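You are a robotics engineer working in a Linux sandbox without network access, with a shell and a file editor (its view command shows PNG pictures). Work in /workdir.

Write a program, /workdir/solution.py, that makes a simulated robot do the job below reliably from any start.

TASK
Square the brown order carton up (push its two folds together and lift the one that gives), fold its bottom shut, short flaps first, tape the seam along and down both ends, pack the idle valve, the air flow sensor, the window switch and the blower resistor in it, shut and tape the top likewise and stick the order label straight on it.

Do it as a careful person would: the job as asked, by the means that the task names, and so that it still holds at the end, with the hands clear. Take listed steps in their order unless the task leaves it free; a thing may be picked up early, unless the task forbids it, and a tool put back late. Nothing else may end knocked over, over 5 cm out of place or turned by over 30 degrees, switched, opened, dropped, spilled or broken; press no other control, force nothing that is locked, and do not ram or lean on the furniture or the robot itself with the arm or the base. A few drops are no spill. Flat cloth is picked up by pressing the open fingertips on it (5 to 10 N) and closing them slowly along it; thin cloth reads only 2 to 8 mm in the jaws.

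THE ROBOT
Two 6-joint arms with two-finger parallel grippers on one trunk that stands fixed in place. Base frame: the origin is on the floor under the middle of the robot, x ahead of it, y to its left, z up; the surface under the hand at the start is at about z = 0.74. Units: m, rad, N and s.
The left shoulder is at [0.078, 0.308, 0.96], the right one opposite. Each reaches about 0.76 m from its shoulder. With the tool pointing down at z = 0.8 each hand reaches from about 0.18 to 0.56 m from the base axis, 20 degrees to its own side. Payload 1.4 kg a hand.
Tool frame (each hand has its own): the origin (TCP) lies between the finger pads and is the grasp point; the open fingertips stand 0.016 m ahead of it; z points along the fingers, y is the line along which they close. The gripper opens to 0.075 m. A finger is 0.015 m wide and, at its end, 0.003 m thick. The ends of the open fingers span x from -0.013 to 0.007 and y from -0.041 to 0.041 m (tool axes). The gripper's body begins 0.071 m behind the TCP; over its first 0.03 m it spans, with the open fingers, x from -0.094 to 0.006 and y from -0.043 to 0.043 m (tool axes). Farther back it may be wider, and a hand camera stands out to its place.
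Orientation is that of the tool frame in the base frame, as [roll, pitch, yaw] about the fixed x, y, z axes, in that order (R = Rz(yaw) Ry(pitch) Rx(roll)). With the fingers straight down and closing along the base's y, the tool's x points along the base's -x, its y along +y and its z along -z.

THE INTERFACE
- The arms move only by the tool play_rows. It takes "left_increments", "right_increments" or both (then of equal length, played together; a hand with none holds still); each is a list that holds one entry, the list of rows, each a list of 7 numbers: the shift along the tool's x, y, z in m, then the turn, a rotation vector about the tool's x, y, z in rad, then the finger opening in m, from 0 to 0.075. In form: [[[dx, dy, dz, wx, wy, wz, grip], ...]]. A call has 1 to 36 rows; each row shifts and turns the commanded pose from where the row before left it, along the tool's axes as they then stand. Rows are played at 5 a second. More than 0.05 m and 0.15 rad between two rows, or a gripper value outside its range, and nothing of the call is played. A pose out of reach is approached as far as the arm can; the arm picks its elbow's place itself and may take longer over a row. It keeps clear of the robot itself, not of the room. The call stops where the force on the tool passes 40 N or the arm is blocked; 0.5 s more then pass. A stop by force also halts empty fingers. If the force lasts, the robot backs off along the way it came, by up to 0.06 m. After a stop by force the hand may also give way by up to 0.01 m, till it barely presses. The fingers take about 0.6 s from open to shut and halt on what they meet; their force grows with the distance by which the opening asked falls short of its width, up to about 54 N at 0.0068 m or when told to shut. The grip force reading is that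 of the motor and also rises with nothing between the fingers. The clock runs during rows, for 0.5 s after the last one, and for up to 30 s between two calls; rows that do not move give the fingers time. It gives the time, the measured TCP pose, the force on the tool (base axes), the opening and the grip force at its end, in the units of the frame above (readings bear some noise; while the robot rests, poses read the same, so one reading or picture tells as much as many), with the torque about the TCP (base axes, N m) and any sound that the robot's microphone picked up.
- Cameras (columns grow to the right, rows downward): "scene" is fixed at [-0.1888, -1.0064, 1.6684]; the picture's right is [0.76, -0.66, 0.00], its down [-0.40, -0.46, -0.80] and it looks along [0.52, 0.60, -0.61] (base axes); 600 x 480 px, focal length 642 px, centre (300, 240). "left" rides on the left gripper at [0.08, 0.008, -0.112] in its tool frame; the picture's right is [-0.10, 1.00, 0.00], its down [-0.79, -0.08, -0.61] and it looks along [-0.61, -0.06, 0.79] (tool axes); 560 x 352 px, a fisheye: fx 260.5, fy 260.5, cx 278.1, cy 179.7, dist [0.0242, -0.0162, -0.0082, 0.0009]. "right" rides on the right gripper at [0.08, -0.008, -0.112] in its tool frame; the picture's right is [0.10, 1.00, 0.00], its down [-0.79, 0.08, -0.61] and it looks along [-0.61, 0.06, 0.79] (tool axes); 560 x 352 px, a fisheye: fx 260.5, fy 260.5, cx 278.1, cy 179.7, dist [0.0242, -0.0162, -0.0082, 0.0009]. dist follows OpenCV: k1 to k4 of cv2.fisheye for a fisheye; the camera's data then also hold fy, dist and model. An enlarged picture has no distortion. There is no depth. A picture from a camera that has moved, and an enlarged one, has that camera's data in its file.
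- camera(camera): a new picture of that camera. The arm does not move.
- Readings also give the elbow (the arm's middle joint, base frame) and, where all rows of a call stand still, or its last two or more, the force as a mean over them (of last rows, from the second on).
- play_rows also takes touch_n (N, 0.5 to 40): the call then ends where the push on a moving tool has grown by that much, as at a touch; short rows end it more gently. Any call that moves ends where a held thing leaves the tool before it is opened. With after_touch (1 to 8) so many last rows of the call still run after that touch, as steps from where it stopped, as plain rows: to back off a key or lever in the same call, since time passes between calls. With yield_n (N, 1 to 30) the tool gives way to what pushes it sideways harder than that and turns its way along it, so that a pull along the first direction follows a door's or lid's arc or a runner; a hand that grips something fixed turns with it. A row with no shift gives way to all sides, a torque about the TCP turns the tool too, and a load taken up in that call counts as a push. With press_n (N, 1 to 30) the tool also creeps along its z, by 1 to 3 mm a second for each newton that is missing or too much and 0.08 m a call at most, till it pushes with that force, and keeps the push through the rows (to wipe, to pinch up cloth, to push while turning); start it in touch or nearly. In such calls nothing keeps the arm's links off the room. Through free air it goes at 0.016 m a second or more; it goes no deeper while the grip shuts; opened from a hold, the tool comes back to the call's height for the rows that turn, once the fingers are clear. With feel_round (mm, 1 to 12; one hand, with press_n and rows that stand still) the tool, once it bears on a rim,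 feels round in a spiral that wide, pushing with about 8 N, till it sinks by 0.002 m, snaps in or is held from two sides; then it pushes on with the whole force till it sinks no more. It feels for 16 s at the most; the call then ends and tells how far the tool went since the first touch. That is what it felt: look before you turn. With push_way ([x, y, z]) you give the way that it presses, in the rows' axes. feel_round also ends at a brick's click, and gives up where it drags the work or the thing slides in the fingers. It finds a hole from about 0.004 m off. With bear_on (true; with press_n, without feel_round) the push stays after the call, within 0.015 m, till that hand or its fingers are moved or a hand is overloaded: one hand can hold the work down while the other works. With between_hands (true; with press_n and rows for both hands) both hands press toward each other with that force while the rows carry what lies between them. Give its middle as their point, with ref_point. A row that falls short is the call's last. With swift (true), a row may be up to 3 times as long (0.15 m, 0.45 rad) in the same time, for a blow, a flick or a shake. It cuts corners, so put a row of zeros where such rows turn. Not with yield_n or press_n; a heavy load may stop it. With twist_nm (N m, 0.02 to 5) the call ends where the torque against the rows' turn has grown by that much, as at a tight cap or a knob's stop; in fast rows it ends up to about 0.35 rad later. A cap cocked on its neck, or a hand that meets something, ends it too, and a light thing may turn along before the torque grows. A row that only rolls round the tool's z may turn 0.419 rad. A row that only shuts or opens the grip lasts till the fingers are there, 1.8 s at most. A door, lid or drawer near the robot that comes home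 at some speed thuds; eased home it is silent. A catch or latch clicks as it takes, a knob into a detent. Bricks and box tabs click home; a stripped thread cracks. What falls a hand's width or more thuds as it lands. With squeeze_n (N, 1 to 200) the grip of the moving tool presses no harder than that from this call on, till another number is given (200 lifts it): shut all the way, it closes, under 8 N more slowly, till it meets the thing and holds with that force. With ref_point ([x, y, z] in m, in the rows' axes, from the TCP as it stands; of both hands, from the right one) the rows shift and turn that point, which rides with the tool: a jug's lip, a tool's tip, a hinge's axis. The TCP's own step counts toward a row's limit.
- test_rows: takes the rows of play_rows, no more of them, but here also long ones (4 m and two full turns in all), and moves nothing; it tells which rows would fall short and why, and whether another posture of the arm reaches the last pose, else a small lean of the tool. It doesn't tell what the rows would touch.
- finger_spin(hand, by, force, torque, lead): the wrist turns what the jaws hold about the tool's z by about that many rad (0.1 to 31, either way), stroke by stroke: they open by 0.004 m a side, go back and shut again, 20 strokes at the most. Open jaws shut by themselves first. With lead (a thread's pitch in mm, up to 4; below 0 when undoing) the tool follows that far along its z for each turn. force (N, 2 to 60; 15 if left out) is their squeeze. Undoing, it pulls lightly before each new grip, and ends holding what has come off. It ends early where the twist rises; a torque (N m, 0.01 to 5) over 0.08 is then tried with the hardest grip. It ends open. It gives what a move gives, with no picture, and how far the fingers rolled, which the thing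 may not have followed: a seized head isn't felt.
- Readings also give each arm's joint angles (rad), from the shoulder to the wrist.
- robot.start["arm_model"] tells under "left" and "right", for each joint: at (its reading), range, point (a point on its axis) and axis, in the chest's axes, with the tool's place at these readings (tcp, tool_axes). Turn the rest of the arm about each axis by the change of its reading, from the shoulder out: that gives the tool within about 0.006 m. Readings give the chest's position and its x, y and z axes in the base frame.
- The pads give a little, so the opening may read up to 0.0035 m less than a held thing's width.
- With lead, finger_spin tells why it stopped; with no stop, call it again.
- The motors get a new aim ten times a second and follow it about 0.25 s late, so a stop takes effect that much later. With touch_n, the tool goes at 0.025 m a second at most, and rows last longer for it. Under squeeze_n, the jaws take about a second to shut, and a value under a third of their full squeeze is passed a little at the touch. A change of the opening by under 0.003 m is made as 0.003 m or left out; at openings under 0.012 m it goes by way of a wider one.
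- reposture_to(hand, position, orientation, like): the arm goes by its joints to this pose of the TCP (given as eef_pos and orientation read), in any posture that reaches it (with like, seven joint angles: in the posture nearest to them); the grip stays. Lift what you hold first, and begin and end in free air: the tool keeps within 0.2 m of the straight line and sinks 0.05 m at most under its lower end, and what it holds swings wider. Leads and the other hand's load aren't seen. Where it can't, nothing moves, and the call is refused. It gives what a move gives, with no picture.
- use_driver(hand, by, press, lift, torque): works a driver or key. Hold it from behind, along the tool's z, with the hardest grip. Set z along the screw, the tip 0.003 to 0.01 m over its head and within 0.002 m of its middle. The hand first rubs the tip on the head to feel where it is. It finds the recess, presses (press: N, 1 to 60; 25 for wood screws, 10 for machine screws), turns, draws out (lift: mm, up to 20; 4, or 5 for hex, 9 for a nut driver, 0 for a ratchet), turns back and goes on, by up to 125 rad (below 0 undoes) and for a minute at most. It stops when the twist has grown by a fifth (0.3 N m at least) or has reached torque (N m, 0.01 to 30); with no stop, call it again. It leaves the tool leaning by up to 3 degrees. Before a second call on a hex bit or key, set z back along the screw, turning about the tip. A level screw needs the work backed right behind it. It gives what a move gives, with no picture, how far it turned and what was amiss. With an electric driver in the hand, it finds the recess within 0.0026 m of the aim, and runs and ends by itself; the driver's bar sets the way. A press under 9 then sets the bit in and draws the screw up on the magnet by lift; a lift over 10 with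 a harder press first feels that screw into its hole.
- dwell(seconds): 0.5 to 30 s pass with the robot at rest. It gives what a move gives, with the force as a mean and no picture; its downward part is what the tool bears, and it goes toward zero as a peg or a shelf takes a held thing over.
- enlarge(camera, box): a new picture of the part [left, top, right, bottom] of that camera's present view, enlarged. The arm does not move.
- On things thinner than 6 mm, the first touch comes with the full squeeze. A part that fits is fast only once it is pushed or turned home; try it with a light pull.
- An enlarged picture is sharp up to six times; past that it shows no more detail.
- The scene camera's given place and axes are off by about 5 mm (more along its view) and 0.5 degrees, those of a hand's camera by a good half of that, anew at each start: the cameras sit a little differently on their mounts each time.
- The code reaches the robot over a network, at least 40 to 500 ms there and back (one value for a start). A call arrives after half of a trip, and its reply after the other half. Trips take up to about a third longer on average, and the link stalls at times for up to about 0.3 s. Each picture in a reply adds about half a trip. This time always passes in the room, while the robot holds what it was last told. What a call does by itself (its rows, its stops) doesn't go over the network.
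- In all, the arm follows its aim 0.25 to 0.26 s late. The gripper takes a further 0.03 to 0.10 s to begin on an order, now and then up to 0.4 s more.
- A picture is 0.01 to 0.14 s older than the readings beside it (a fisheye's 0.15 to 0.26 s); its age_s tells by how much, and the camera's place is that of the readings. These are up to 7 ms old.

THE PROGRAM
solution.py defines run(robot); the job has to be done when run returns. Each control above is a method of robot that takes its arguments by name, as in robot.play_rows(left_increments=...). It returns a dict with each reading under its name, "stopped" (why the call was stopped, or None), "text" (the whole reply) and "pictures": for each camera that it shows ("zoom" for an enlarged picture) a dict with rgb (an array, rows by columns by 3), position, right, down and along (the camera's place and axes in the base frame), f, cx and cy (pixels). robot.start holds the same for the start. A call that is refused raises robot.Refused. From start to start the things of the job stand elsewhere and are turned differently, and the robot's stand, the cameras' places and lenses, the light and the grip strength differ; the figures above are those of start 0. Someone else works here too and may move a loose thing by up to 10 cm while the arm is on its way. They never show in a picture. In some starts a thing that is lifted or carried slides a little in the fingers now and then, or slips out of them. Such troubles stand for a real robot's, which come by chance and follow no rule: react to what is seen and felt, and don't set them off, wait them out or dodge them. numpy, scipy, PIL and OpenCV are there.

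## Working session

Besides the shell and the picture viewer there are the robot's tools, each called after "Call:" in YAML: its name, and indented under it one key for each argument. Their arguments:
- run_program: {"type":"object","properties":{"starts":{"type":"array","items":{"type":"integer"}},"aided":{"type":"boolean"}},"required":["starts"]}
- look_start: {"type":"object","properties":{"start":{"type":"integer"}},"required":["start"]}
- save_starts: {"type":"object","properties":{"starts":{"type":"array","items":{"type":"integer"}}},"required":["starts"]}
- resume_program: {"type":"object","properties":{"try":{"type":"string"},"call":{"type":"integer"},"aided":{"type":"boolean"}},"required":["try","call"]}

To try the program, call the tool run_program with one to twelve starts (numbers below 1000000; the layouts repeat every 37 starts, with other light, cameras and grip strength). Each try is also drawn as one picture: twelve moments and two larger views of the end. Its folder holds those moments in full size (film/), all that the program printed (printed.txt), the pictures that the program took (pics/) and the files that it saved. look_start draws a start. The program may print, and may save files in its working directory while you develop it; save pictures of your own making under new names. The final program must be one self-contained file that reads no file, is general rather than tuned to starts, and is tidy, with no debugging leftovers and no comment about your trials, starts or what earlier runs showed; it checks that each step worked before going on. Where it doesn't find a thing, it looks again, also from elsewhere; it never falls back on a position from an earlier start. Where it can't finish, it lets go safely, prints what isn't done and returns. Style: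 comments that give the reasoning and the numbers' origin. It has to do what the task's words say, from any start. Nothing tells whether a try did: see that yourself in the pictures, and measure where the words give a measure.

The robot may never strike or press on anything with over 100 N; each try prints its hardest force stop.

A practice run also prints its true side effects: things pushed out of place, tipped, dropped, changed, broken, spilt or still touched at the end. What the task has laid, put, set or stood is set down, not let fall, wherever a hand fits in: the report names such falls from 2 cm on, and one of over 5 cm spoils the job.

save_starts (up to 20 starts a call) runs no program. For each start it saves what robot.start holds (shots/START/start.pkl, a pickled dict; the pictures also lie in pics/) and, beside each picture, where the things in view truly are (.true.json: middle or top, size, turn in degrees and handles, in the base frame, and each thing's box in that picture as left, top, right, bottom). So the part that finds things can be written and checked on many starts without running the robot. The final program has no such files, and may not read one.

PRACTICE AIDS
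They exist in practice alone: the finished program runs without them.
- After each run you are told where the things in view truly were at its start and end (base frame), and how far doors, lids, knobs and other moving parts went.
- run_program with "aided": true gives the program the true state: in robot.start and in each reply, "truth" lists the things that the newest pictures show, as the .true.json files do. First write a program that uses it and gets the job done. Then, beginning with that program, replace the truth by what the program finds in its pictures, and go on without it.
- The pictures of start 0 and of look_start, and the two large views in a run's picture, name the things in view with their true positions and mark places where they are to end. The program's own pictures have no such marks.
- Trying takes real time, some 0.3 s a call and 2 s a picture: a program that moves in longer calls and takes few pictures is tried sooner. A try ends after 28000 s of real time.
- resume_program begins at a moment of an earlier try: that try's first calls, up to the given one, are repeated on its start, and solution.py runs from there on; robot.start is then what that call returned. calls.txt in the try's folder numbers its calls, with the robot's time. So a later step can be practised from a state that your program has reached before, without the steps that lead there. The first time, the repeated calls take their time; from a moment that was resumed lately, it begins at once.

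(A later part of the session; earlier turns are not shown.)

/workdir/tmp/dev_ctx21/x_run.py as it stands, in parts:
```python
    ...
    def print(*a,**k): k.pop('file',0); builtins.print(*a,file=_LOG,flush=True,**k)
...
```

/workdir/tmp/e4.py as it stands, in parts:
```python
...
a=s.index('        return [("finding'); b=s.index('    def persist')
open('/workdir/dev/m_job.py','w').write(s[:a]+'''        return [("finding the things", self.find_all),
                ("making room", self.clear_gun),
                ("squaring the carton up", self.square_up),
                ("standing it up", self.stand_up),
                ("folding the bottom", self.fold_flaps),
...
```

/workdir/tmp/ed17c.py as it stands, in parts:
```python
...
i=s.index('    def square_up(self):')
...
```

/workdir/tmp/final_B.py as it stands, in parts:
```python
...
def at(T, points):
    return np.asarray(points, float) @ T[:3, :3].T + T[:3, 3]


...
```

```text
truly, at the start (base frame, m): brown order carton middle [0.437, -0.13, 0.749], turned 2.0 degrees; idle valve middle [0.369, 0.198, 0.765], turned 168.0 degrees; brown order carton inside top [0.438, -0.175, 0.836], turned 2.0 degrees; air flow sensor middle [0.323, 0.104, 0.76], turned -137.0 degrees; window switch middle [0.492, 0.129, 0.763], turned -70.0 degrees; blower resistor middle [0.48, 0.248, 0.762], turned -179.0 degrees; order label middle [0.602, 0.204, 0.822], turned -74.0 degrees; brown order carton left wall middle [0.402, -0.131, 0.756], turned to 2.0 degrees (shut 90.0, open 0.0); brown order carton left bottom flap middle [0.405, -0.221, 0.756], turned to 0.0 degrees (shut 90.0, open 0.0); brown order carton left top flap middle [0.399, -0.041, 0.756], turned to 0.0 degrees (shut 90.0, open 0.0); brown order carton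 front bottom flap middle [0.44, -0.224, 0.749], turned to 0.0 degrees (shut 90.0, open 0.0); brown order carton front top flap middle [0.434, -0.036, 0.749], turned to 0.0 degrees (shut 90.0, open 0.0); brown order carton back wall middle [0.607, -0.124, 0.759], turned to 178.0 degrees (shut 90.0, open 0.0); brown order carton back bottom flap middle [0.61, -0.218, 0.759], turned to 0.0 degrees (shut 90.0, open 0.0); brown order carton back top flap middle [0.603, -0.03, 0.759], turned to 0.0 degrees (shut 90.0, open 0.0); label feeder middle [0.627, 0.212, 0.785], turned -74.0 degrees
truly, at the end (base frame, m): brown order carton middle [0.539, -0.119, 0.8], turned -49.0 degrees; order label middle [0.51, -0.155, 0.852], turned -138.0 degrees; brown order carton back top flap middle [0.443, -0.207, 0.85], turned to 90.2 degrees (shut 90.0, open 0.0); brown order carton back wall middle [0.41, -0.236, 0.8], turned to 90.9 degrees (shut 90.0, open 0.0); brown order carton right top flap middle [0.526, -0.237, 0.846], turned to 90.0 degrees (shut 90.0, open 0.0)
truly, parts that move: brown order carton left wall turns from 90 (shut) to 0 (open) degrees: 2 at the start, 2 to 135 on the way, 89.1 at the end; brown order carton left bottom flap turns from 90 (shut) to 0 (open) degrees: 0 at the start, 0 to 117.3 on the way, 89.7 at the end; brown order carton left top flap turns from 90 (shut) to 0 (open) degrees: 0 at the start, 0 to 116.2 on the way, 90 at the end; brown order carton front bottom flap turns from 90 (shut) to 0 (open) degrees: 0 at the start, -5.7 to 90.4 on the way, 90 at the end; brown order carton front top flap turns from 90 (shut) to 0 (open) degrees: 0 at the start, -1.5 to 90.3 on the way, 90.2 at the end; brown order carton back wall turns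 from 90 (shut) to 0 (open) degrees: 178 at the start, 45 to 178 on the way, 90.9 at the end; brown order carton back bottom flap turns from 90 (shut) to 0 (open) degrees: 0 at the start, -7.5 to 90.3 on the way, 90 at the end; brown order carton back top flap turns from 90 (shut) to 0 (open) degrees: 0 at the start, -3.3 to 90.3 on the way, 90.2 at the end
   53 s: done finding the things
   53 s: done making room
  298 s: done squaring the carton up
  347 s: done standing it up
  502 s: done folding the bottom
  706 s: done taping the bottom
  779 s: done turning it over
 1045 s: a part has been moved
 1141 s: done packing the parts
 1274 s: done folding the top
 1437 s: done taping the top
 1487 s: done putting the tape gun back
 1570 s: done laying the label on
 1650 s: done pressing the label down

start 172: the program ran to its end; ended at 1723 s after 793 calls; force stops 0; side effects: none; picture: runs/115_start172/film.png
truly, at the start (base frame, m): brown order carton middle [0.518, -0.235, 0.739], turned -88.0 degrees; idle valve middle [0.561, 0.025, 0.755], turned -164.0 degrees; brown order carton inside top [0.473, -0.236, 0.826], turned -88.0 degrees; air flow sensor middle [0.472, 0.066, 0.75], turned 61.0 degrees; window switch middle [0.508, 0.189, 0.753], turned 120.0 degrees; blower resistor middle [0.726, 0.162, 0.752], turned -56.0 degrees; order label middle [0.705, -0.009, 0.812], turned -88.0 degrees; brown order carton left bottom flap middle [0.427, -0.203, 0.746], turned to 0.0 degrees (shut 90.0, open 0.0); brown order carton front bottom flap middle [0.424, -0.238, 0.739], turned to 0.0 degrees (shut 90.0, open 0.0); brown order carton left wall middle [0.517, -0.2, 0.746], turned to 2.0 degrees (shut 90.0, open 0.0); brown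 order carton back bottom flap middle [0.43, -0.408, 0.749], turned to 0.0 degrees (shut 90.0, open 0.0); brown order carton left top flap middle [0.607, -0.197, 0.746], turned to 0.0 degrees (shut 90.0, open 0.0); brown order carton right bottom flap middle [0.435, -0.443, 0.742], turned to -0.0 degrees (shut 90.0, open 0.0); brown order carton front top flap middle [0.612, -0.232, 0.739], turned to 0.0 degrees (shut 90.0, open 0.0); brown order carton back wall middle [0.524, -0.405, 0.749], turned to 178.0 degrees (shut 90.0, open 0.0)
truly, at the end (base frame, m): brown order carton middle [0.561, -0.157, 0.79], turned -53.0 degrees; order label middle [0.523, -0.19, 0.842], turned -143.0 degrees; brown order carton back top flap middle [0.456, -0.236, 0.84], turned to 90.2 degrees (shut 90.0, open 0.0); brown order carton back wall middle [0.422, -0.261, 0.79], turned to 90.2 degrees (shut 90.0, open 0.0); brown order carton right top flap middle [0.538, -0.272, 0.835], turned to 91.8 degrees (shut 90.0, open 0.0)
truly, parts that move: brown order carton left bottom flap turns from 90 (shut) to 0 (open) degrees: 0 at the start, 0 to 120.2 on the way, 89.7 at the end; brown order carton front bottom flap turns from 90 (shut) to 0 (open) degrees: 0 at the start, -3.6 to 90.4 on the way, 90 at the end; brown order carton left wall turns from 90 (shut) to 0 (open) degrees: 2 at the start, 2 to 135 on the way, 89.8 at the end; brown order carton back bottom flap turns from 90 (shut) to 0 (open) degrees: 0 at the start, -7.9 to 90.3 on the way, 90 at the end; brown order carton left top flap turns from 90 (shut) to 0 (open) degrees: 0 at the start, 0 to 121.2 on the way, 90 at the end; brown order carton right bottom flap turns from 90 (shut) to 0 (open) degrees: -0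 at the start, -1.1 to 156.1 on the way, 89.7 at the end; brown order carton front top flap turns from 90 (shut) to 0 (open) degrees: 0 at the start, -1.6 to 90.3 on the way, 90.3 at the end; brown order carton back wall turns from 90 (shut) to 0 (open) degrees: 178 at the start, 45 to 178 on the way, 90.2 at the end
   48 s: done finding the things
  108 s: done making room
  188 s: done squaring the carton up
  229 s: done standing it up
  410 s: done folding the bottom
  580 s: the seam is not taped yet
  730 s: done taping the bottom
  764 s: the right arm finds no clear way
  892 s: done turning it over
 1228 s: done packing the parts
 1362 s: done folding the top
 1529 s: done taping the top
 1573 s: done putting the tape gun back
 1644 s: done laying the label on
 1711 s: done pressing the label down

start 173: the program ran to its end; ended at 2081 s after 851 calls; force stops 0; side effects: window switch was let fall 2 cm into its place; picture: runs/115_start173/film.png
truly, at the start (base frame, m): brown order carton middle [0.544, -0.265, 0.75], turned -124.0 degrees; idle valve middle [0.526, -0.046, 0.766], turned -144.0 degrees; brown order carton inside top [0.507, -0.24, 0.837], turned -124.0 degrees; air flow sensor middle [0.716, 0.11, 0.761], turned 92.0 degrees; window switch middle [0.496, 0.15, 0.764], turned -44.0 degrees; blower resistor middle [0.538, 0.05, 0.763], turned -13.0 degrees; order label middle [0.742, -0.047, 0.824], turned -129.0 degrees; brown order carton back bottom flap middle [0.371, -0.353, 0.76], turned to 0.0 degrees (shut 90.0, open 0.0); brown order carton right bottom flap middle [0.355, -0.385, 0.753], turned to -0.0 degrees (shut 90.0, open 0.0); brown order carton front bottom flap middle [0.466, -0.212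, 0.75], turned to 0.0 degrees (shut 90.0, open 0.0); brown order carton left bottom flap middle [0.489, -0.185, 0.757], turned to 0.0 degrees (shut 90.0, open 0.0); brown order carton back wall middle [0.449, -0.406, 0.76], turned to 178.0 degrees (shut 90.0, open 0.0); brown order carton left wall middle [0.563, -0.236, 0.757], turned to 2.0 degrees (shut 90.0, open 0.0); brown order carton back top flap middle [0.527, -0.458, 0.76], turned to 0.0 degrees (shut 90.0, open 0.0); brown order carton front top flap middle [0.622, -0.317, 0.75], turned to 0.0 degrees (shut 90.0, open 0.0); brown order carton left top flap middle [0.638, -0.286, 0.757], turned to 0.0 degrees (shut 90.0, open 0.0)
truly, at the end (base frame, m): brown order carton middle [0.519, -0.15, 0.801], turned -39.0 degrees; order label middle [0.446, -0.247, 0.854], turned -128.0 degrees; brown order carton back top flap middle [0.439, -0.253, 0.851], turned to 90.2 degrees (shut 90.0, open 0.0); brown order carton back wall middle [0.412, -0.287, 0.801], turned to 90.7 degrees (shut 90.0, open 0.0); brown order carton right top flap middle [0.527, -0.268, 0.845], turned to 93.0 degrees (shut 90.0, open 0.0); brown order carton left top flap middle [0.405, -0.169, 0.848], turned to 89.9 degrees (shut 90.0, open 0.0); brown order carton front top flap middle [0.492, -0.184, 0.851], turned to 90.1 degrees (shut 90.0, open 0.0)
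truly, parts that move: brown order carton back bottom flap turns from 90 (shut) to 0 (open) degrees: 0 at the start, -7.6 to 90.3 on the way, 90 at the end; brown order carton right bottom flap turns from 90 (shut) to 0 (open) degrees: -0 at the start, -0.4 to 155.1 on the way, 89.7 at the end; brown order carton front bottom flap turns from 90 (shut) to 0 (open) degrees: 0 at the start, -4.4 to 90.5 on the way, 90 at the end; brown order carton left bottom flap turns from 90 (shut) to 0 (open) degrees: 0 at the start, 0 to 117.3 on the way, 89.7 at the end; brown order carton back wall turns from 90 (shut) to 0 (open) degrees: 178 at the start, 45 to 178 on the way, 90.7 at the end; brown order carton left wall turns from 90 (shut) to 0 (open) degrees: 2 at the start, 2 to 135 on the way, 89.3 at the end; brown order carton back top flap turns from 90 (shut) to 0 (open) degrees: 0 at the start, -3.4 to 90.4 on the way, 90.2 at the end; brown order carton front top flap turns from 90 (shut) to 0 (open) degrees: 0 at the start, -3 to 90.3 on the way, 90.1 at the end
   55 s: done finding the things
   55 s: done making room
  205 s: done squaring the carton up
  466 s: done standing it up
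  628 s: done folding the bottom
  846 s: done taping the bottom
  998 s: done turning it over
 1200 s: stopped in row 5 (right hand): the held thing left the tool; the commanded pose is now the measured one
 1453 s: done packing the parts
 1607 s: done folding the top
 1783 s: done taping the top
 1836 s: done putting the tape gun back
 1848 s: the right arm cannot reach
 1981 s: done laying the label on
 2067 s: done pressing the label down

start 174: the program ran to its end; ended at 1581 s after 734 calls; force stops 0; side effects: none; picture: runs/115_start174/film.png
truly, at the start (base frame, m): brown order carton middle [0.433, -0.041, 0.75], turned -86.0 degrees; idle valve middle [0.429, 0.129, 0.766], turned -114.0 degrees; brown order carton inside top [0.389, -0.044, 0.836], turned -86.0 degrees; air flow sensor middle [0.278, 0.159, 0.761], turned 81.0 degrees; window switch middle [0.252, 0.27, 0.763], turned -64.0 degrees; blower resistor middle [0.431, 0.297, 0.763], turned 0.0 degrees; order label middle [0.568, 0.213, 0.823], turned -86.0 degrees; brown order carton front bottom flap middle [0.339, -0.047, 0.75], turned to 0.0 degrees (shut 90.0, open 0.0); brown order carton left bottom flap middle [0.341, -0.011, 0.757], turned to 0.0 degrees (shut 90.0, open 0.0); brown order carton back bottom flap middle [0.35, -0.216, 0.76], turned to 0.0 degrees (shut 90.0, open 0.0); brown order carton left wall middle [0.431, -0.006, 0.757], turned to 2.0 degrees (shut 90.0, open 0.0); brown order carton right bottom flap middle [0.356, -0.251, 0.753], turned to -0.0 degrees (shut 90.0, open 0.0); brown order carton back wall middle [0.444, -0.21, 0.76], turned to 178.0 degrees (shut 90.0, open 0.0); brown order carton right wall middle [0.446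, -0.246, 0.753], turned to 2.0 degrees (shut 90.0, open 0.0); brown order carton front top flap middle [0.527, -0.035, 0.75], turned to 0.0 degrees (shut 90.0, open 0.0); brown order carton left top flap middle [0.521, 0.0, 0.757], turned to 0.0 degrees (shut 90.0, open 0.0)
truly, at the end (base frame, m): brown order carton middle [0.545, -0.101, 0.8], turned -43.0 degrees; order label middle [0.46, -0.192, 0.853], turned -133.0 degrees; brown order carton back top flap middle [0.456, -0.197, 0.851], turned to 90.2 degrees (shut 90.0, open 0.0); red tape gun middle [0.475, -0.482, 0.777], turned 15.0 degrees; brown order carton back wall middle [0.427, -0.228, 0.8], turned to 90.5 degrees (shut 90.0, open 0.0)
truly, parts that move: brown order carton front bottom flap turns from 90 (shut) to 0 (open) degrees: 0 at the start, -4.8 to 90.3 on the way, 90 at the end; brown order carton left bottom flap turns from 90 (shut) to 0 (open) degrees: 0 at the start, 0 to 120.4 on the way, 89.7 at the end; brown order carton back bottom flap turns from 90 (shut) to 0 (open) degrees: 0 at the start, -18.8 to 90.3 on the way, 90 at the end; brown order carton left wall turns from 90 (shut) to 0 (open) degrees: 2 at the start, 2 to 135 on the way, 89.5 at the end; brown order carton right bottom flap turns from 90 (shut) to 0 (open) degrees: -0 at the start, -1.2 to 158.2 on the way, 89.7 at the end; brown order carton back wall turns from 90 (shut) to 0 (open) degrees: 178 at the start, 45 to 178 on the way, 90.5 at the end; brown order carton right wall turns from 90 (shut) to 0 (open) degrees: 2 at the start, 2 to 135 on the way, 89.5 at the end; brown order carton front top flap turns from 90 (shut) to 0 (open) degrees: 0 at the start, -1.1 to 90.3 on the way, 89.8 at the end
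   48 s: done finding the things
  103 s: done making room
  224 s: done squaring the carton up
  271 s: done standing it up
  421 s: done folding the bottom
  565 s: done taping the bottom
  646 s: done turning it over
  742 s: stopped in row 5 (right hand): the held thing left the tool; the commanded pose is now the measured one
  955 s: a part has been moved
 1090 s: done packing the parts
 1223 s: done folding the top
 1376 s: done taping the top
 1418 s: done putting the tape gun back
 1498 s: done laying the label on
 1569 s: done pressing the label down

start 175: the program ran to its end; ended at 1798 s after 785 calls; force stops 0; side effects: none; picture: runs/115_start175/film.png
truly, at the start (base frame, m): brown order carton middle [0.388, 0.017, 0.741], turned -74.0 degrees; idle valve middle [0.5, 0.39, 0.758], turned -130.0 degrees; brown order carton inside top [0.345, 0.005, 0.828], turned -74.0 degrees; air flow sensor middle [0.36, 0.38, 0.753], turned 38.0 degrees; window switch middle [0.505, 0.233, 0.755], turned 109.0 degrees; blower resistor middle [0.677, 0.101, 0.755], turned -153.0 degrees; order label middle [0.629, 0.211, 0.815], turned -85.0 degrees; brown order carton front bottom flap middle [0.298, -0.009, 0.741], turned to 0.0 degrees (shut 90.0, open 0.0); brown order carton left bottom flap middle [0.291, 0.025, 0.748], turned to 0.0 degrees (shut 90.0, open 0.0); brown order carton left wall middle [0.378, 0.051, 0.748], turned to 2.0 degrees (shut 90.0, open 0.0); brown order carton back bottom flap middle [0.346, -0.172, 0.751], turned to 0.0 degrees (shut 90.0, open 0.0); brown order carton right bottom flap middle [0.359, -0.205, 0.744], turned to -0.0 degrees (shut 90.0, open 0.0); brown order carton back wall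 middle [0.436, -0.146, 0.751], turned to 178.0 degrees (shut 90.0, open 0.0); brown order carton left top flap middle [0.464, 0.076, 0.748], turned to 0.0 degrees (shut 90.0, open 0.0); brown order carton right wall middle [0.446, -0.18, 0.744], turned to 2.0 degrees (shut 90.0, open 0.0); brown order carton front top flap middle [0.478, 0.044, 0.741], turned to 0.0 degrees (shut 90.0, open 0.0)
truly, at the end (base frame, m): brown order carton middle [0.531, -0.101, 0.792], turned -46.0 degrees; order label middle [0.44, -0.189, 0.845], turned -136.0 degrees; brown order carton back top flap middle [0.438, -0.193, 0.843], turned to 90.2 degrees (shut 90.0, open 0.0); brown order carton back wall middle [0.407, -0.223, 0.792], turned to 91.0 degrees (shut 90.0, open 0.0)
truly, parts that move: brown order carton front bottom flap turns from 90 (shut) to 0 (open) degrees: 0 at the start, -4.8 to 90.5 on the way, 90 at the end; brown order carton left bottom flap turns from 90 (shut) to 0 (open) degrees: 0 at the start, 0 to 120.9 on the way, 89.7 at the end; brown order carton left wall turns from 90 (shut) to 0 (open) degrees: 2 at the start, 2 to 135 on the way, 89 at the end; brown order carton back bottom flap turns from 90 (shut) to 0 (open) degrees: 0 at the start, -20.2 to 90.3 on the way, 90 at the end; brown order carton right bottom flap turns from 90 (shut) to 0 (open) degrees: -0 at the start, -1.3 to 156.8 on the way, 89.7 at the end; brown order carton back wall turns from 90 (shut) to 0 (open) degrees: 178 at the start, 45 to 178 on the way, 91 at the end; brown order carton left top flap turns from 90 (shut) to 0 (open) degrees: 0 at the start, 0 to 117.6 on the way, 89.9 at the end; brown order carton right wall turns from 90 (shut) to 0 (open) degrees: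 2 at the start, 2 to 135 on the way, 89 at the end
   54 s: done finding the things
   54 s: done making room
  144 s: done squaring the carton up
  188 s: done standing it up
  343 s: done folding the bottom
  447 s: stopped in row 10 (right hand): the held thing left the tool; the commanded pose is now the measured one
  471 s: the seam is not taped yet
  720 s: done taping the bottom
  852 s: done turning it over
 1276 s: done packing the parts
 1424 s: done folding the top
 1589 s: done taping the top
 1638 s: done putting the tape gun back
 1708 s: done laying the label on
 1787 s: done pressing the label down

start 176: the program ran to its end; ended at 1895 s after 735 calls; force stops 0; side effects: none; picture: runs/115_start176/film.png
truly, at the start (base frame, m): brown order carton middle [0.461, -0.226, 0.741], turned -93.0 degrees; idle valve middle [0.557, -0.022, 0.757], turned -55.0 degrees; brown order carton inside top [0.417, -0.224, 0.828], turned -93.0 degrees; air flow sensor middle [0.529, 0.106, 0.752], turned -31.0 degrees; window switch middle [0.437, 0.024, 0.755], turned -122.0 degrees; blower resistor middle [0.697, 0.144, 0.754], turned 141.0 degrees; order label middle [0.729, -0.006, 0.814], turned -108.0 degrees; brown order carton front bottom flap middle [0.368, -0.221, 0.741], turned to 0.0 degrees (shut 90.0, open 0.0); brown order carton left bottom flap middle [0.374, -0.186, 0.748], turned to 0.0 degrees (shut 90.0, open 0.0); brown order carton back bottom flap middle [0.358, -0.391, 0.751], turned to 0.0 degrees (shut 90.0, open 0.0); brown order carton left wall middle [0.463, -0.191, 0.748], turned to 2.0 degrees (shut 90.0, open 0.0); brown order carton right bottom flap middle [0.36, -0.426, 0.744], turned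 to -0.0 degrees (shut 90.0, open 0.0); brown order carton back wall middle [0.452, -0.396, 0.751], turned to 178.0 degrees (shut 90.0, open 0.0); brown order carton right wall middle [0.45, -0.431, 0.744], turned to 2.0 degrees (shut 90.0, open 0.0); brown order carton left top flap middle [0.553, -0.196, 0.748], turned to 0.0 degrees (shut 90.0, open 0.0); brown order carton front top flap middle [0.555, -0.232, 0.741], turned to 0.0 degrees (shut 90.0, open 0.0)
truly, at the end (base frame, m): brown order carton middle [0.566, -0.1, 0.791], turned -41.0 degrees; order label middle [0.489, -0.204, 0.844], turned -130.0 degrees; brown order carton back top flap middle [0.484, -0.201, 0.842], turned to 90.3 degrees (shut 90.0, open 0.0); brown order carton back wall middle [0.455, -0.234, 0.791], turned to 91.1 degrees (shut 90.0, open 0.0); red tape gun middle [0.461, -0.61, 0.768], turned -16.0 degrees
truly, parts that move: brown order carton front bottom flap turns from 90 (shut) to 0 (open) degrees: 0 at the start, -3.9 to 90.4 on the way, 90 at the end; brown order carton left bottom flap turns from 90 (shut) to 0 (open) degrees: 0 at the start, 0 to 119.7 on the way, 89.7 at the end; brown order carton back bottom flap turns from 90 (shut) to 0 (open) degrees: 0 at the start, -8 to 90.3 on the way, 90 at the end; brown order carton left wall turns from 90 (shut) to 0 (open) degrees: 2 at the start, 2 to 135 on the way, 88.9 at the end; brown order carton right bottom flap turns from 90 (shut) to 0 (open) degrees: -0 at the start, -1.3 to 156.6 on the way, 89.7 at the end; brown order carton back wall turns from 90 (shut) to 0 (open) degrees: 178 at the start, 45 to 178 on the way, 91.1 at the end; brown order carton right wall turns from 90 (shut) to 0 (open)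 degrees: 2 at the start, 2 to 135 on the way, 88.9 at the end; brown order carton left top flap turns from 90 (shut) to 0 (open) degrees: 0 at the start, 0 to 120.4 on the way, 90 at the end
   58 s: done finding the things
  124 s: done making room
  212 s: done squaring the carton up
  263 s: done standing it up
  511 s: done folding the bottom
  694 s: done taping the bottom
  823 s: done turning it over
 1328 s: done packing the parts
 1484 s: done folding the top
 1664 s: done taping the top
 1714 s: done putting the tape gun back
 1798 s: done laying the label on
 1880 s: done pressing the label down
```

```bash
cd /workdir && cat dev/ends.py && python3 dev/ends.py 115 && ls runs/115_start165/film
```

```text
import cv2,glob,sys,numpy as np
ims=[]
for d in sorted(glob.glob('runs/%s_start*'%sys.argv[1])):
    im=cv2.imread(sorted(glob.glob(d+'/film/*.png'))[-1])[:340,110:530]; im=im.copy(); cv2.putText(im,d[-3:],(5,25),0,0.8,(0,255,255),2); ims.append(im)
ims+=[ims[0]*0]*(-len(ims)%4)
cv2.imwrite('tmp/ends.png',np.vstack([np.hstack(ims[i:i+4]) for i in range(0,len(ims),4)]))
00_0s.png
01_45s.png
02_102s.png
03_151s.png
04_230s.png
05_330s.png
06_519s.png
07_723s.png
08_896s.png
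09_1055s.png
10_1312s.png
11_1529s.png
```

View /workdir/tmp/ends.png

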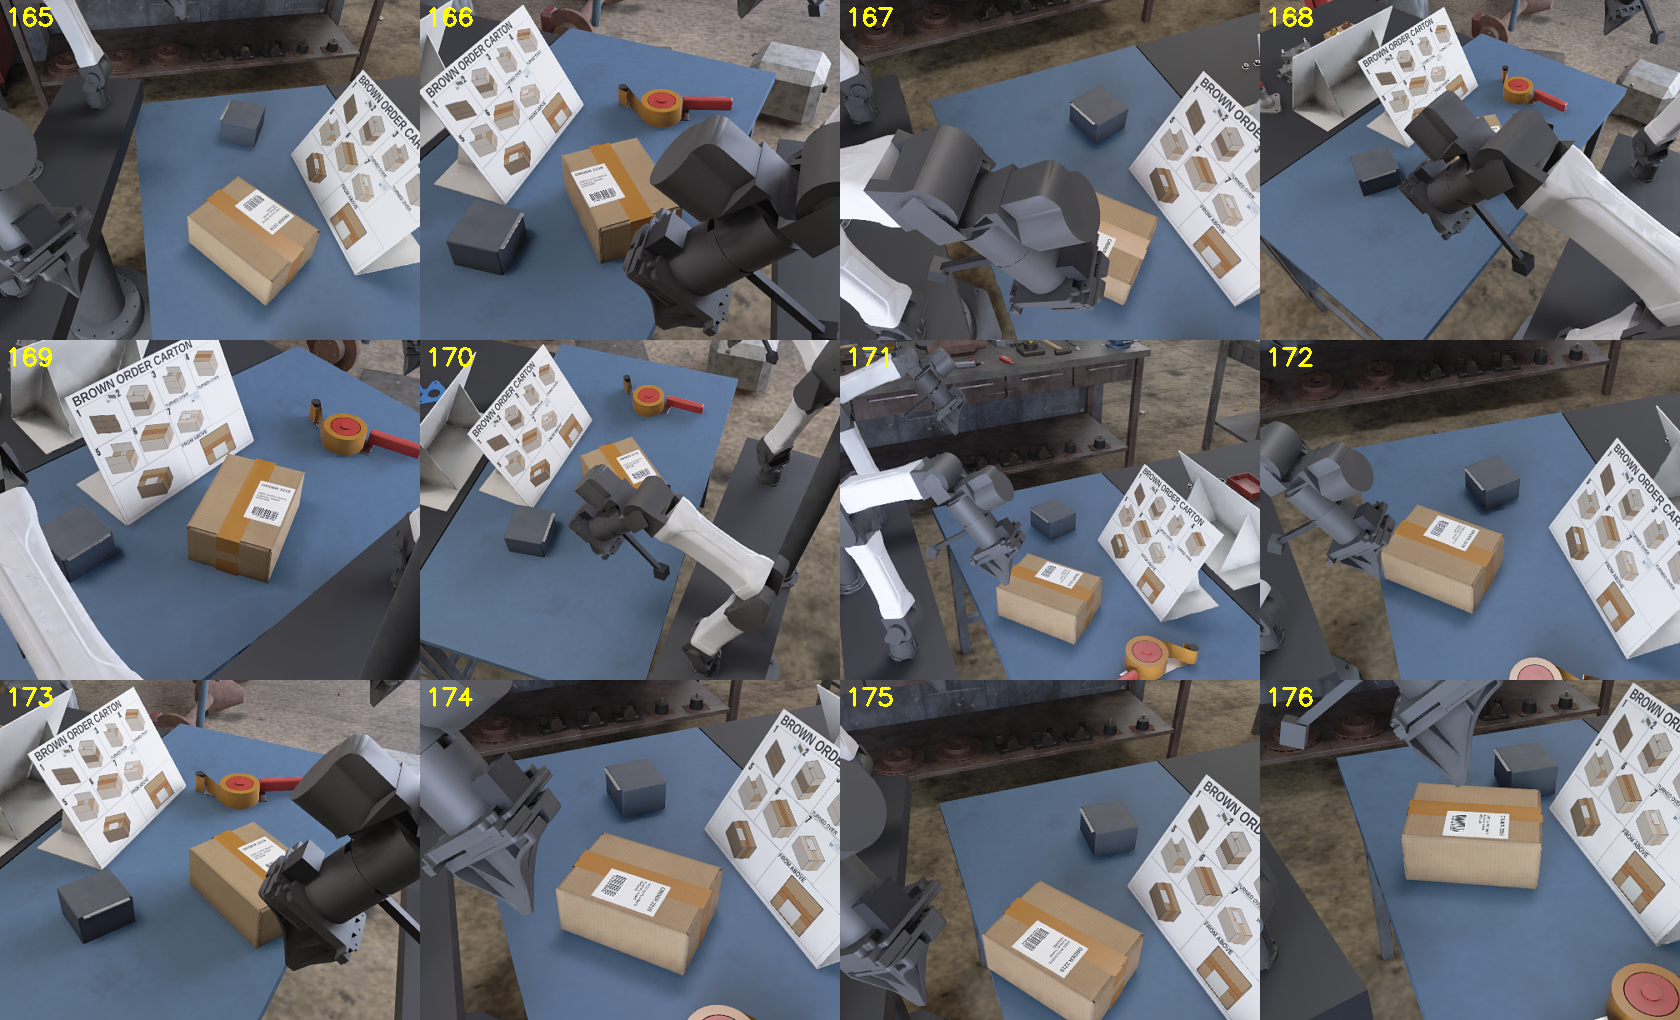

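```bash
cd /workdir && python3 - <<'E'
import cv2,numpy as np
ims=[cv2.imread('runs/115_start%d/film.png'%s) for s in (167,168,170)]
print([i.shape for i in ims])
h=ims[0].shape[0]
cv2.imwrite('tmp/a.png',np.vstack([i[int(h*0.55):] for i in ims]))
E
```

```text
[(1000, 1280, 3), (1000, 1280, 3), (1000, 1280, 3)]
```

View /workdir/tmp/a.png

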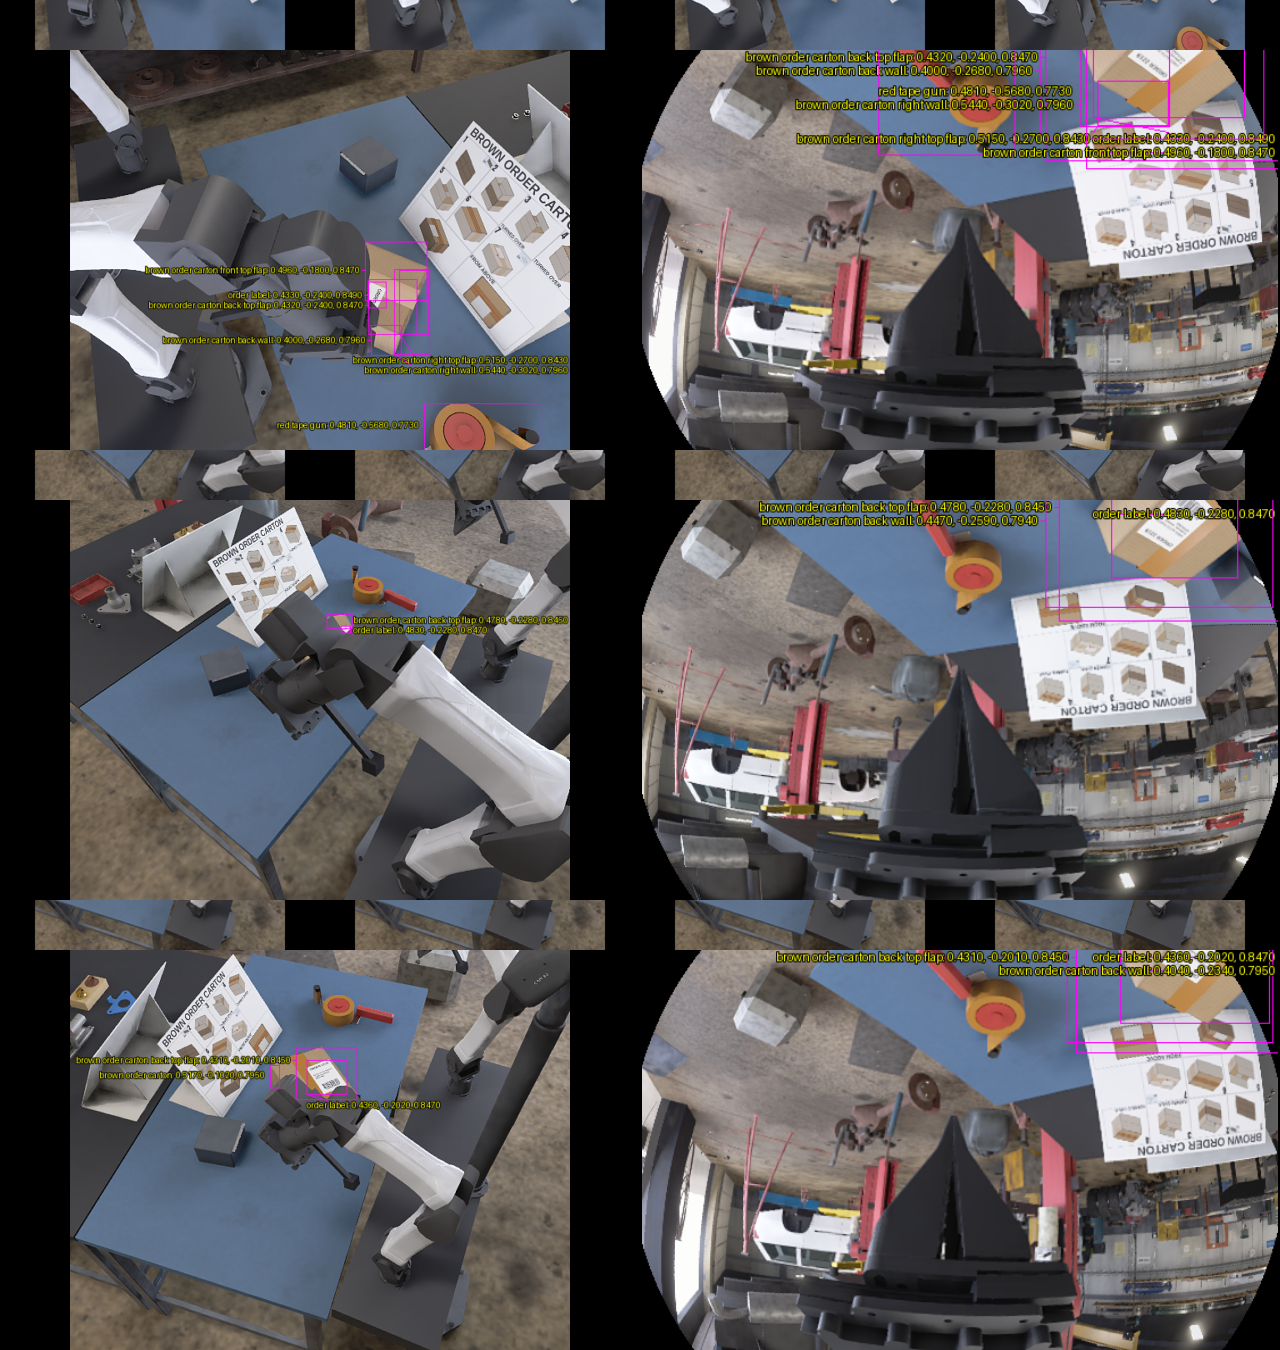

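```bash
cd /workdir && cat dev/m_pack.py
```

```text
# ------------------------------------------------------------------ packing
# With its camera the hand is nearly as long as the carton. Only the right one reaches all of the
# bottom, and only with some grips. So a part that it cannot take that way is first laid ready for it.

def tilted(yaw, roll, pitch):
    return Rotation.from_euler("ZXY", np.c_[yaw, roll, pitch], degrees=True).as_matrix()


PART_GRIPS = held_at(0.01 * Z, tilted(*grid((0, 180), (0, -10, 10), range(120, 241, 10)).T))
PART_BALLS = np.array([[x, 0, PART[2] / 2, PART[1] / 2] for x in (-0.02, 0.02)])
PART_TOP, PART_GYRATION = (PART[2] - 0.005) * Z, length(PART[:2]) / 12 ** 0.5
BOTTOM = 2 * CARD - WALL - CARD / 2           # its inside, in the carton's frame
# Two rows of two: where along the carton they go, and how far they are slid there. The second row
# shoves the first up to the near end, which leaves the far flap room to be creased right down.
ROWS, LANES = [(-0.063, 0), (0.012, 0.026)], np.array([-0.034, -0.024, 0.034, 0.044])


class Packing(Taping):

    last_lane = laid_ready = 0

    def shaft(self):
        """The carton with thick walls, which cannot slip between the hand's balls."""
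        return [Box(self.carton.crease(edge), (-0.06, -0.14, -WALL), (CARD / 2, 0.14, FLAP)) for edge in INWARD] + self.boxes("carton")

    def plan_stowing(self, lanes):
        """For each grip the best tool pose in the next row, and its cost. The part may come down a little tilted."""
        along, slide = ROWS[self.packed // 2]
        x, y, yaw, roll, pitch = grid([along], lanes, (-12, 0, 12), (-9, 0, 9), range(-10, 11, 5)).T
        height = BOTTOM + 0.003 + np.radians(np.abs(np.c_[pitch, roll])) @ PART[:2] / 2
        poses = self.carton.frame @ pose(np.c_[x, y, height], tilted(yaw, roll, pitch)) @ PART_GRIPS[:, None]
        liking = (yaw / 20) ** 2 + (roll / 20) ** 2 + (pitch / 20) ** 2 + 30 * (0.044 - np.abs(y))
        costs = np.max([[self.strain(RIGHT, pose(back * self.carton.frame[:3, 0]) @ options, self.shaft(), opening=0.055, alone=True)[1]
                         for options in poses] for back in {0, slide}], 0) + liking
        return poses[np.arange(len(poses)), costs.argmin(1)], costs.min(1)

    def part_costs(self, side, places, grips, but):
        """How hard each grip is on a part in each place, with one part out of the way."""
        poses, boxes = (places[:, None] @ grips).reshape(-1, 4, 4), self.boxes(self.solids["parts"][but])
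        costs = [self.strain(side, pose(z * Z) @ poses, boxes, touching=0, opening=0.07, alone=True)[1] for z in (0, 0.055)]
        return np.maximum(*costs).reshape(len(places), -1)

    def take_part(self, side, k, grip):
        """It is looked at once more from just above."""
        arm, part = self.arm[side], self.parts[k]
        self.make_room(side)
        self.go(side, pose(0.055 * Z) @ part @ grip, 0.07)
        self.settle(side, within=0.003)
        self.expect_parts(self.parts[:k] + self.parts[k + 1:])
        view = self.look(side)
        view.hide_boxes(self.boxes("trunk"), margin=0)
        found, match, _ = self.fit_part([view], part, 3)
        seen_parts(self, [view], [(found, match), (part, 0)])
        if match < 0.2 or np.greater(apart(found, part), (0.016, 0.35)).any():
            raise Missed("a part has been moved")
        self.line({side: [pose(0.04 * Z) @ found @ grip, found @ grip]}, pace=0.012)
        self.grasp(side, (0.008, 0.066), 30)
        arm.load = np.c_[at(inv(grip), PART_BALLS[:, :3]), PART_BALLS[:, 3]]
        self.line({side: pose(0.05 * Z) @ found @ grip}, pace=0.012)
        print('gap', arm.gap)

    def stow(self, T):
        """Straight up from the pose in the carton. Higher up the hand has to lean away from its shoulder."""
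        down = pose(ROWS[self.packed // 2][1] * self.carton.frame[:3, 0]) @ T
        tip = at(down, TIP)
        outward = unit((tip - FOOT[RIGHT]) * (1, 1, 0))
        options = np.array([held_at(tip + share * (self.carton.middle - tip) * (1, 1, 0), rot(cross(outward, Z), lean) @ T[:3, :3])
                            for share in (0, 0.2, 0.4, 0.6) for lean in range(0, 41, 4)])
        steps = [pose(z * Z) @ options for z in (0.205, 0.16, 0.12, 0.08, 0.04)] + [down[None], T[None]]
        way, cost = self.choose(RIGHT, steps, [self.shaft()] * len(steps), opening=0.055, alone=True)
        note(self, RIGHT, way, [cost])
        self.set_down(RIGHT, way, 0.03)

    def pick_costs(self):
        """By side, part and grip."""
        return np.array([[self.part_costs(side, part[None], PART_GRIPS, k)[0] for k, part in enumerate(self.parts)] for side in SIDES])

    def free_part(self, k):
        """Make a part easier to take: move the carton out of the arm's way, drag the part nearer, or push it round.
        For far out the hand has to lean, and then the jaws only get round a part that points towards it."""
        part, box, shape = self.parts[k], self.solids["parts"][k], hull(self.carton.height)

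        def reaching(place):
            return min(self.plan_drag(side, at(part, [PART_TOP]), self.boxes("carton", box) + [shape.placed(place)])[1] for side in SIDES)

        def taking(places):
            return np.min([self.part_costs(side, places, PART_GRIPS[::2], k).min(1) for side in SIDES], 0)

        aside = self.better_place(self.carton.frame, self.places([heading(self.carton.frame[:3, 0])])[0][::3], reaching, 3)
        if aside is not None:
            return self.move_towards(aside)
        moved = self.draw_in(part, [box], PART_TOP + 0.006 * unit(part[:3, 3] * (1, 1, 0)) @ part[:3, :3], 6, taking)
        if moved is part:
            places = part @ all_standing((-0.02, 0, 0.02), (-0.02, 0, 0.02), range(-80, 81, 20), 0)
            moved = self.shove(part, box, PART_GYRATION, places[(taking(places) + 10 * remoteness(places, part)).argmin()], [box])
        self.expect_parts(self.parts[:k] + [moved] + self.parts[k + 1:])
        self.find_carton()
        if not self.look_for_parts(len(self.parts), self.parts + [part]):
            raise Missed("a part is not in sight")

    def lay_ready(self, k, wanted, site, bearable=np.inf):
        """Move a part to where it is clear of the carton's site, and the right hand can take it with one of the wanted grips.
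        bearable: the cost of having to move it once more."""
        for attempt in range(8):
            part, picks = self.parts[k], self.pick_costs()[:, k]
            if picks.min() < 5 + attempt:
                break
            self.free_part(k)
            k = length(np.array(self.parts)[:, :3, 3] - part[:3, 3]).argmin()
        else:
            raise Failed("a part is out of reach")
        places = all_standing(np.arange(0.2, 0.6, 0.03), np.arange(-0.5, 0.4, 0.03), range(0, 360, 20), self.table)
        others = self.boxes(self.solids["parts"][k]) + [hull(self.carton.height).placed(self.carton.frame)]
        places = places[np.min([box.distance(places[:, :3, 3]) for box in others] + [within(self.outline, places[:, :3, 3]) + 0.01], 0) > 0.055]
        second, plans = np.argsort(wanted)[:4], []
        later = np.minimum((self.part_costs(RIGHT, places, PART_GRIPS[second], k) + wanted[second]).min(1), bearable) + remoteness(places, part)
        later += sum(over(0.1 - box.distance(places[:, :3, 3]), 0.035) for box in [hull(self.carton.height).placed(site), *self.solids["gun"]])
        for side, taking in zip(SIDES, picks):
            first = np.argsort(taking)[:10]
            costs = self.part_costs(side, places, PART_GRIPS[first], k) + taking[first] + later[:, None]
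            best, grip = np.unravel_index(costs.argmin(), costs.shape)
            plans.append((costs.min(), side, places[best], PART_GRIPS[first[grip]]))
        cost, side, place, grip = min(plans, key=lambda plan: plan[0])
        note(self, side, [place @ grip], [cost - wanted.min()])
        self.take_part(side, k, grip)
        self.set_down(side, [pose(z * Z) @ place @ grip for z in (0.05, 0.001)])
        self.expect_parts(self.parts + [place])

    def pack_next(self):
        """Stow a part, or lay one ready. One that is hard to take comes first, while the carton can still be carried."""
        self.to_workplace(self.working_costs)
        poses, wanted = self.plan_stowing(LANES[(LANES * self.last_lane < 0) | (self.packed % 2 == 0)])
        picks = self.pick_costs()
        costs = picks[SIDES.index(RIGHT)] + wanted
        k, grip = np.unravel_index(costs.argmin(), costs.shape)
        ease = picks.min((0, 2))
        if max(ease.max() - 5, costs.min() - wanted.min() - 2.5) > self.laid_ready:
            self.laid_ready += 1
            return self.lay_ready(ease.argmax() if ease.max() > 5 else ease.argmin(), wanted, self.carton.frame)
        note(self, RIGHT, [poses[grip]], [costs.min() - wanted.min()])
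        self.take_part(RIGHT, k, PART_GRIPS[grip])
        self.stow(poses[grip])
        self.packed, self.laid_ready, self.last_lane = self.packed + 1, 0, at(inv(self.carton.frame) @ poses[grip], TIP)[1]
        self.find_carton(); TRACE and (cam(self, RIGHT), parts_true(self))

    def handle_part(self, action, *arguments):
        """After a mishap the parts are looked for anew."""
        known = list(self.parts)
        try:
            action(*arguments)
        except Missed as trouble:
            self.report(trouble); print('MISSED', trouble)
            lost = [pose(arm.tip) for arm in self.arm.values() if arm.held and not arm.holding]
            inside = hull(WALL, 0.3).placed(self.carton.frame).distance(self.arm[RIGHT].tip) < 0.03
            self.let_go()
            self.find_carton()
            if not self.look_for_parts(4 - self.packed, known + lost):
                if self.taped and inside and len(self.parts) == 3 - self.packed:
                    self.packed += 1          # it has fallen into the carton
                else:
                    self.look_behind_carton(known + lost)

    def look_behind_carton(self, known):
        """It may hide a part, so it is moved aside."""
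        frame = self.carton.frame
        places = self.places([heading(frame[:3, 0])])[0]
        ahead, aside = (places[:, :2, 3] - frame[:2, 3]).T
        with suppress(Missed):
            self.move_towards(places[(np.abs(np.abs(aside) - 0.18) + 3 * np.abs(ahead + 0.03)).argmin()])
        if not self.look_for_parts(4 - self.packed, known + [pose(0.15 * X) @ frame]):
            raise Failed("a part is not in sight")

    def stand_up(self):
        """Parts that lie where the carton has to stand are first moved aside."""
        self.solids["parts"] = []
        site, ideal = self.workplace()
        self.expect_parts(self.parts)
        for _ in range(4):
            if self.workplace()[1] < ideal + 2:
                break
            k = hull(self.carton.height).placed(site).distance(np.array(self.parts)[:, :3, 3]).argmin()
            self.handle_part(self.lay_ready, k, 1 + PART_GRIPS[:, 2, 2], site, 2)
        self.to_workplace(self.working_costs)

    def pack(self):
        for _ in range(30):
            if self.packed == 4:
                return
            self.handle_part(self.pack_next)
        raise Failed("not all parts can be packed")
```

```bash
cd /workdir && cat > dev/at.py <<'E'
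"""pictures of a run by robot time"""
import cv2,glob,re,numpy as np
def timed(d):
    cams=[float(l.split()[1]) for l in open(d+'/calls.txt') if re.search('camera|enlarge',l)]
    pics=sorted([f for f in glob.glob(d+'/pics/*.png') if '/000_' not in f],key=lambda f:int(f.split('/')[-1].split('_')[0]))
    assert len(cams)==len(pics),(len(cams),len(pics))
    return list(zip(cams,pics))
def when(d,text): return [float(l.split()[0]) for l in open(d+'/printed.txt') if text in l][0]
def tile(items,cols=4,size=(420,264),out='tmp/a.png'):
    ims=[]
    for tag,f in items:
        im=cv2.resize(cv2.imread(f),size); cv2.putText(im,tag,(5,22),0,0.7,(0,255,255),2); ims.append(im)
    ims+=[ims[0]*0]*(-len(ims)%cols)
    cv2.imwrite(out,np.vstack([np.hstack(ims[i:i+cols]) for i in range(0,len(ims),cols)]))
E
python3 - <<'E'
exec(open('dev/at.py').read())
items=[]
for d in sorted(glob.glob('runs/115_start*')):
    t=when(d,'done packing'); p=[x for x in timed(d) if x[0]<=t+0.6][-1]; items.append(('%s %d'%(d[-3:],p[0]),p[1]))
tile(items)
E
```

```text
(no output)
```

View /workdir/tmp/a.png

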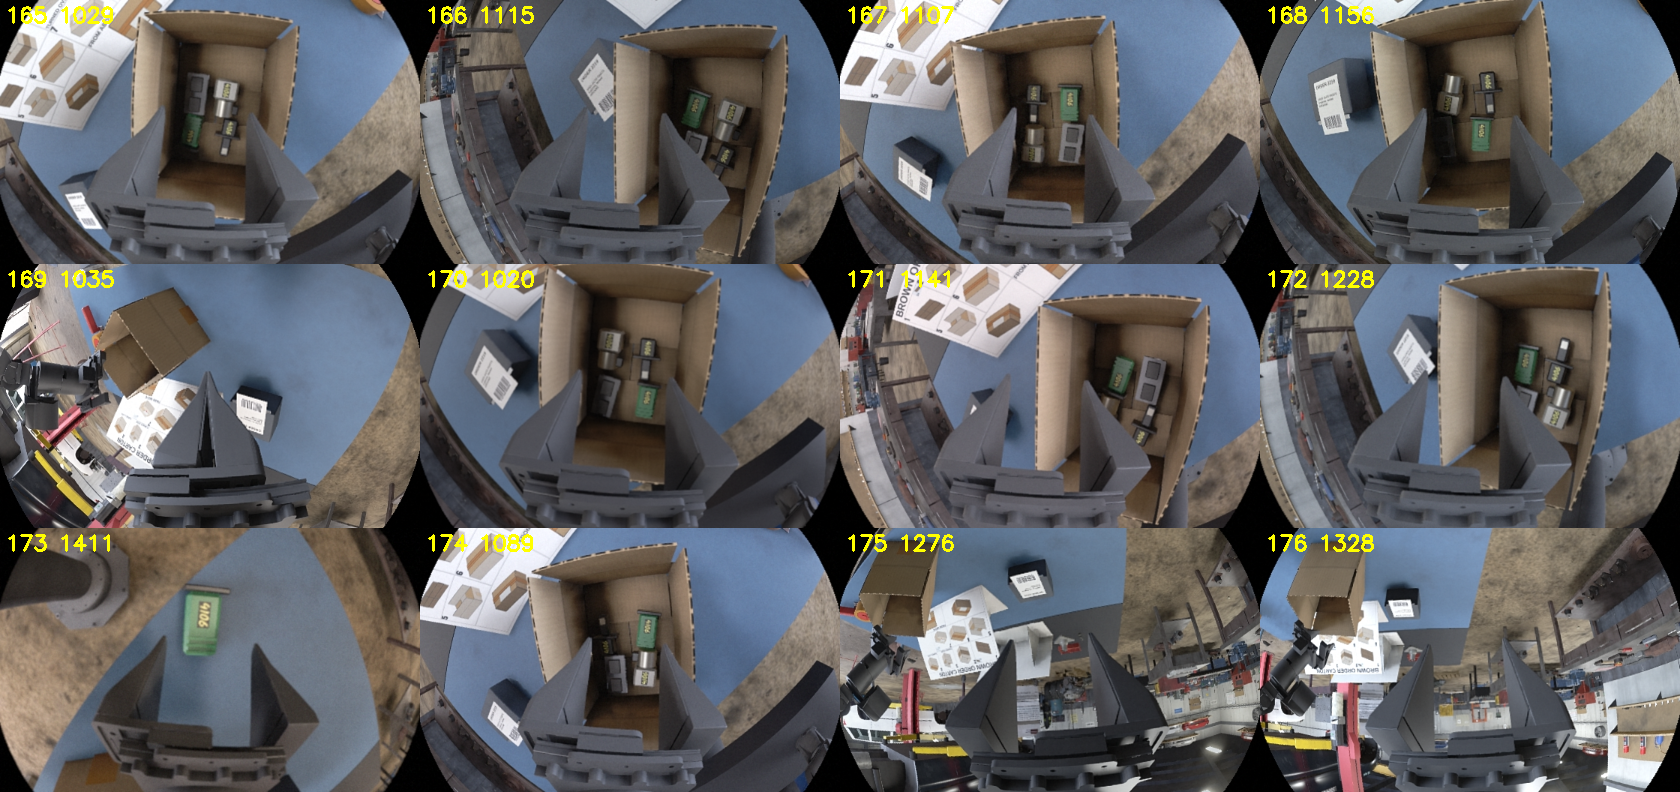

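```bash
cd /workdir && python3 - <<'E'
exec(open('dev/at.py').read())
items=[]
for s in (169,173,175,176):
    d='runs/115_start%d'%s; t=when(d,'done packing'); P=timed(d); k=max(i for i,x in enumerate(P) if x[0]<=t+1.5)
    items+=[('%s %d'%(s,p[0]),p[1]) for p in P[k-1:k+3]]
tile(items)
E
awk '$2>320 && $2<400' runs/115_start169/calls.txt | cut -c1-160
```

```text
123 320.4 s dwell
124 320.6 s camera
125 320.9 s camera
126 329.2 s play_rows
127 333.6 s play_rows
128 335.5 s play_rows
129 337.0 s play_rows
130 338.5 s play_rows
131 339.9 s play_rows
132 341.6 s play_rows
133 343.2 s play_rows
134 344.7 s play_rows
135 347.3 s play_rows
136 349.3 s play_rows
137 352.8 s play_rows
138 353.9 s dwell
139 354.1 s camera
140 358.5 s play_rows
141 359.7 s dwell
142 359.9 s camera
143 360.1 s camera
144 367.2 s play_rows
145 371.5 s play_rows
146 373.0 s play_rows
147 374.4 s play_rows
148 375.6 s play_rows
149 377.5 s play_rows
150 379.4 s play_rows
151 380.3 s reposture_to
152 381.2 s reposture_to
153 382.7 s play_rows
154 384.6 s play_rows
155 386.1 s play_rows
156 387.9 s play_rows
157 389.8 s play_rows
158 395.1 s play_rows
```

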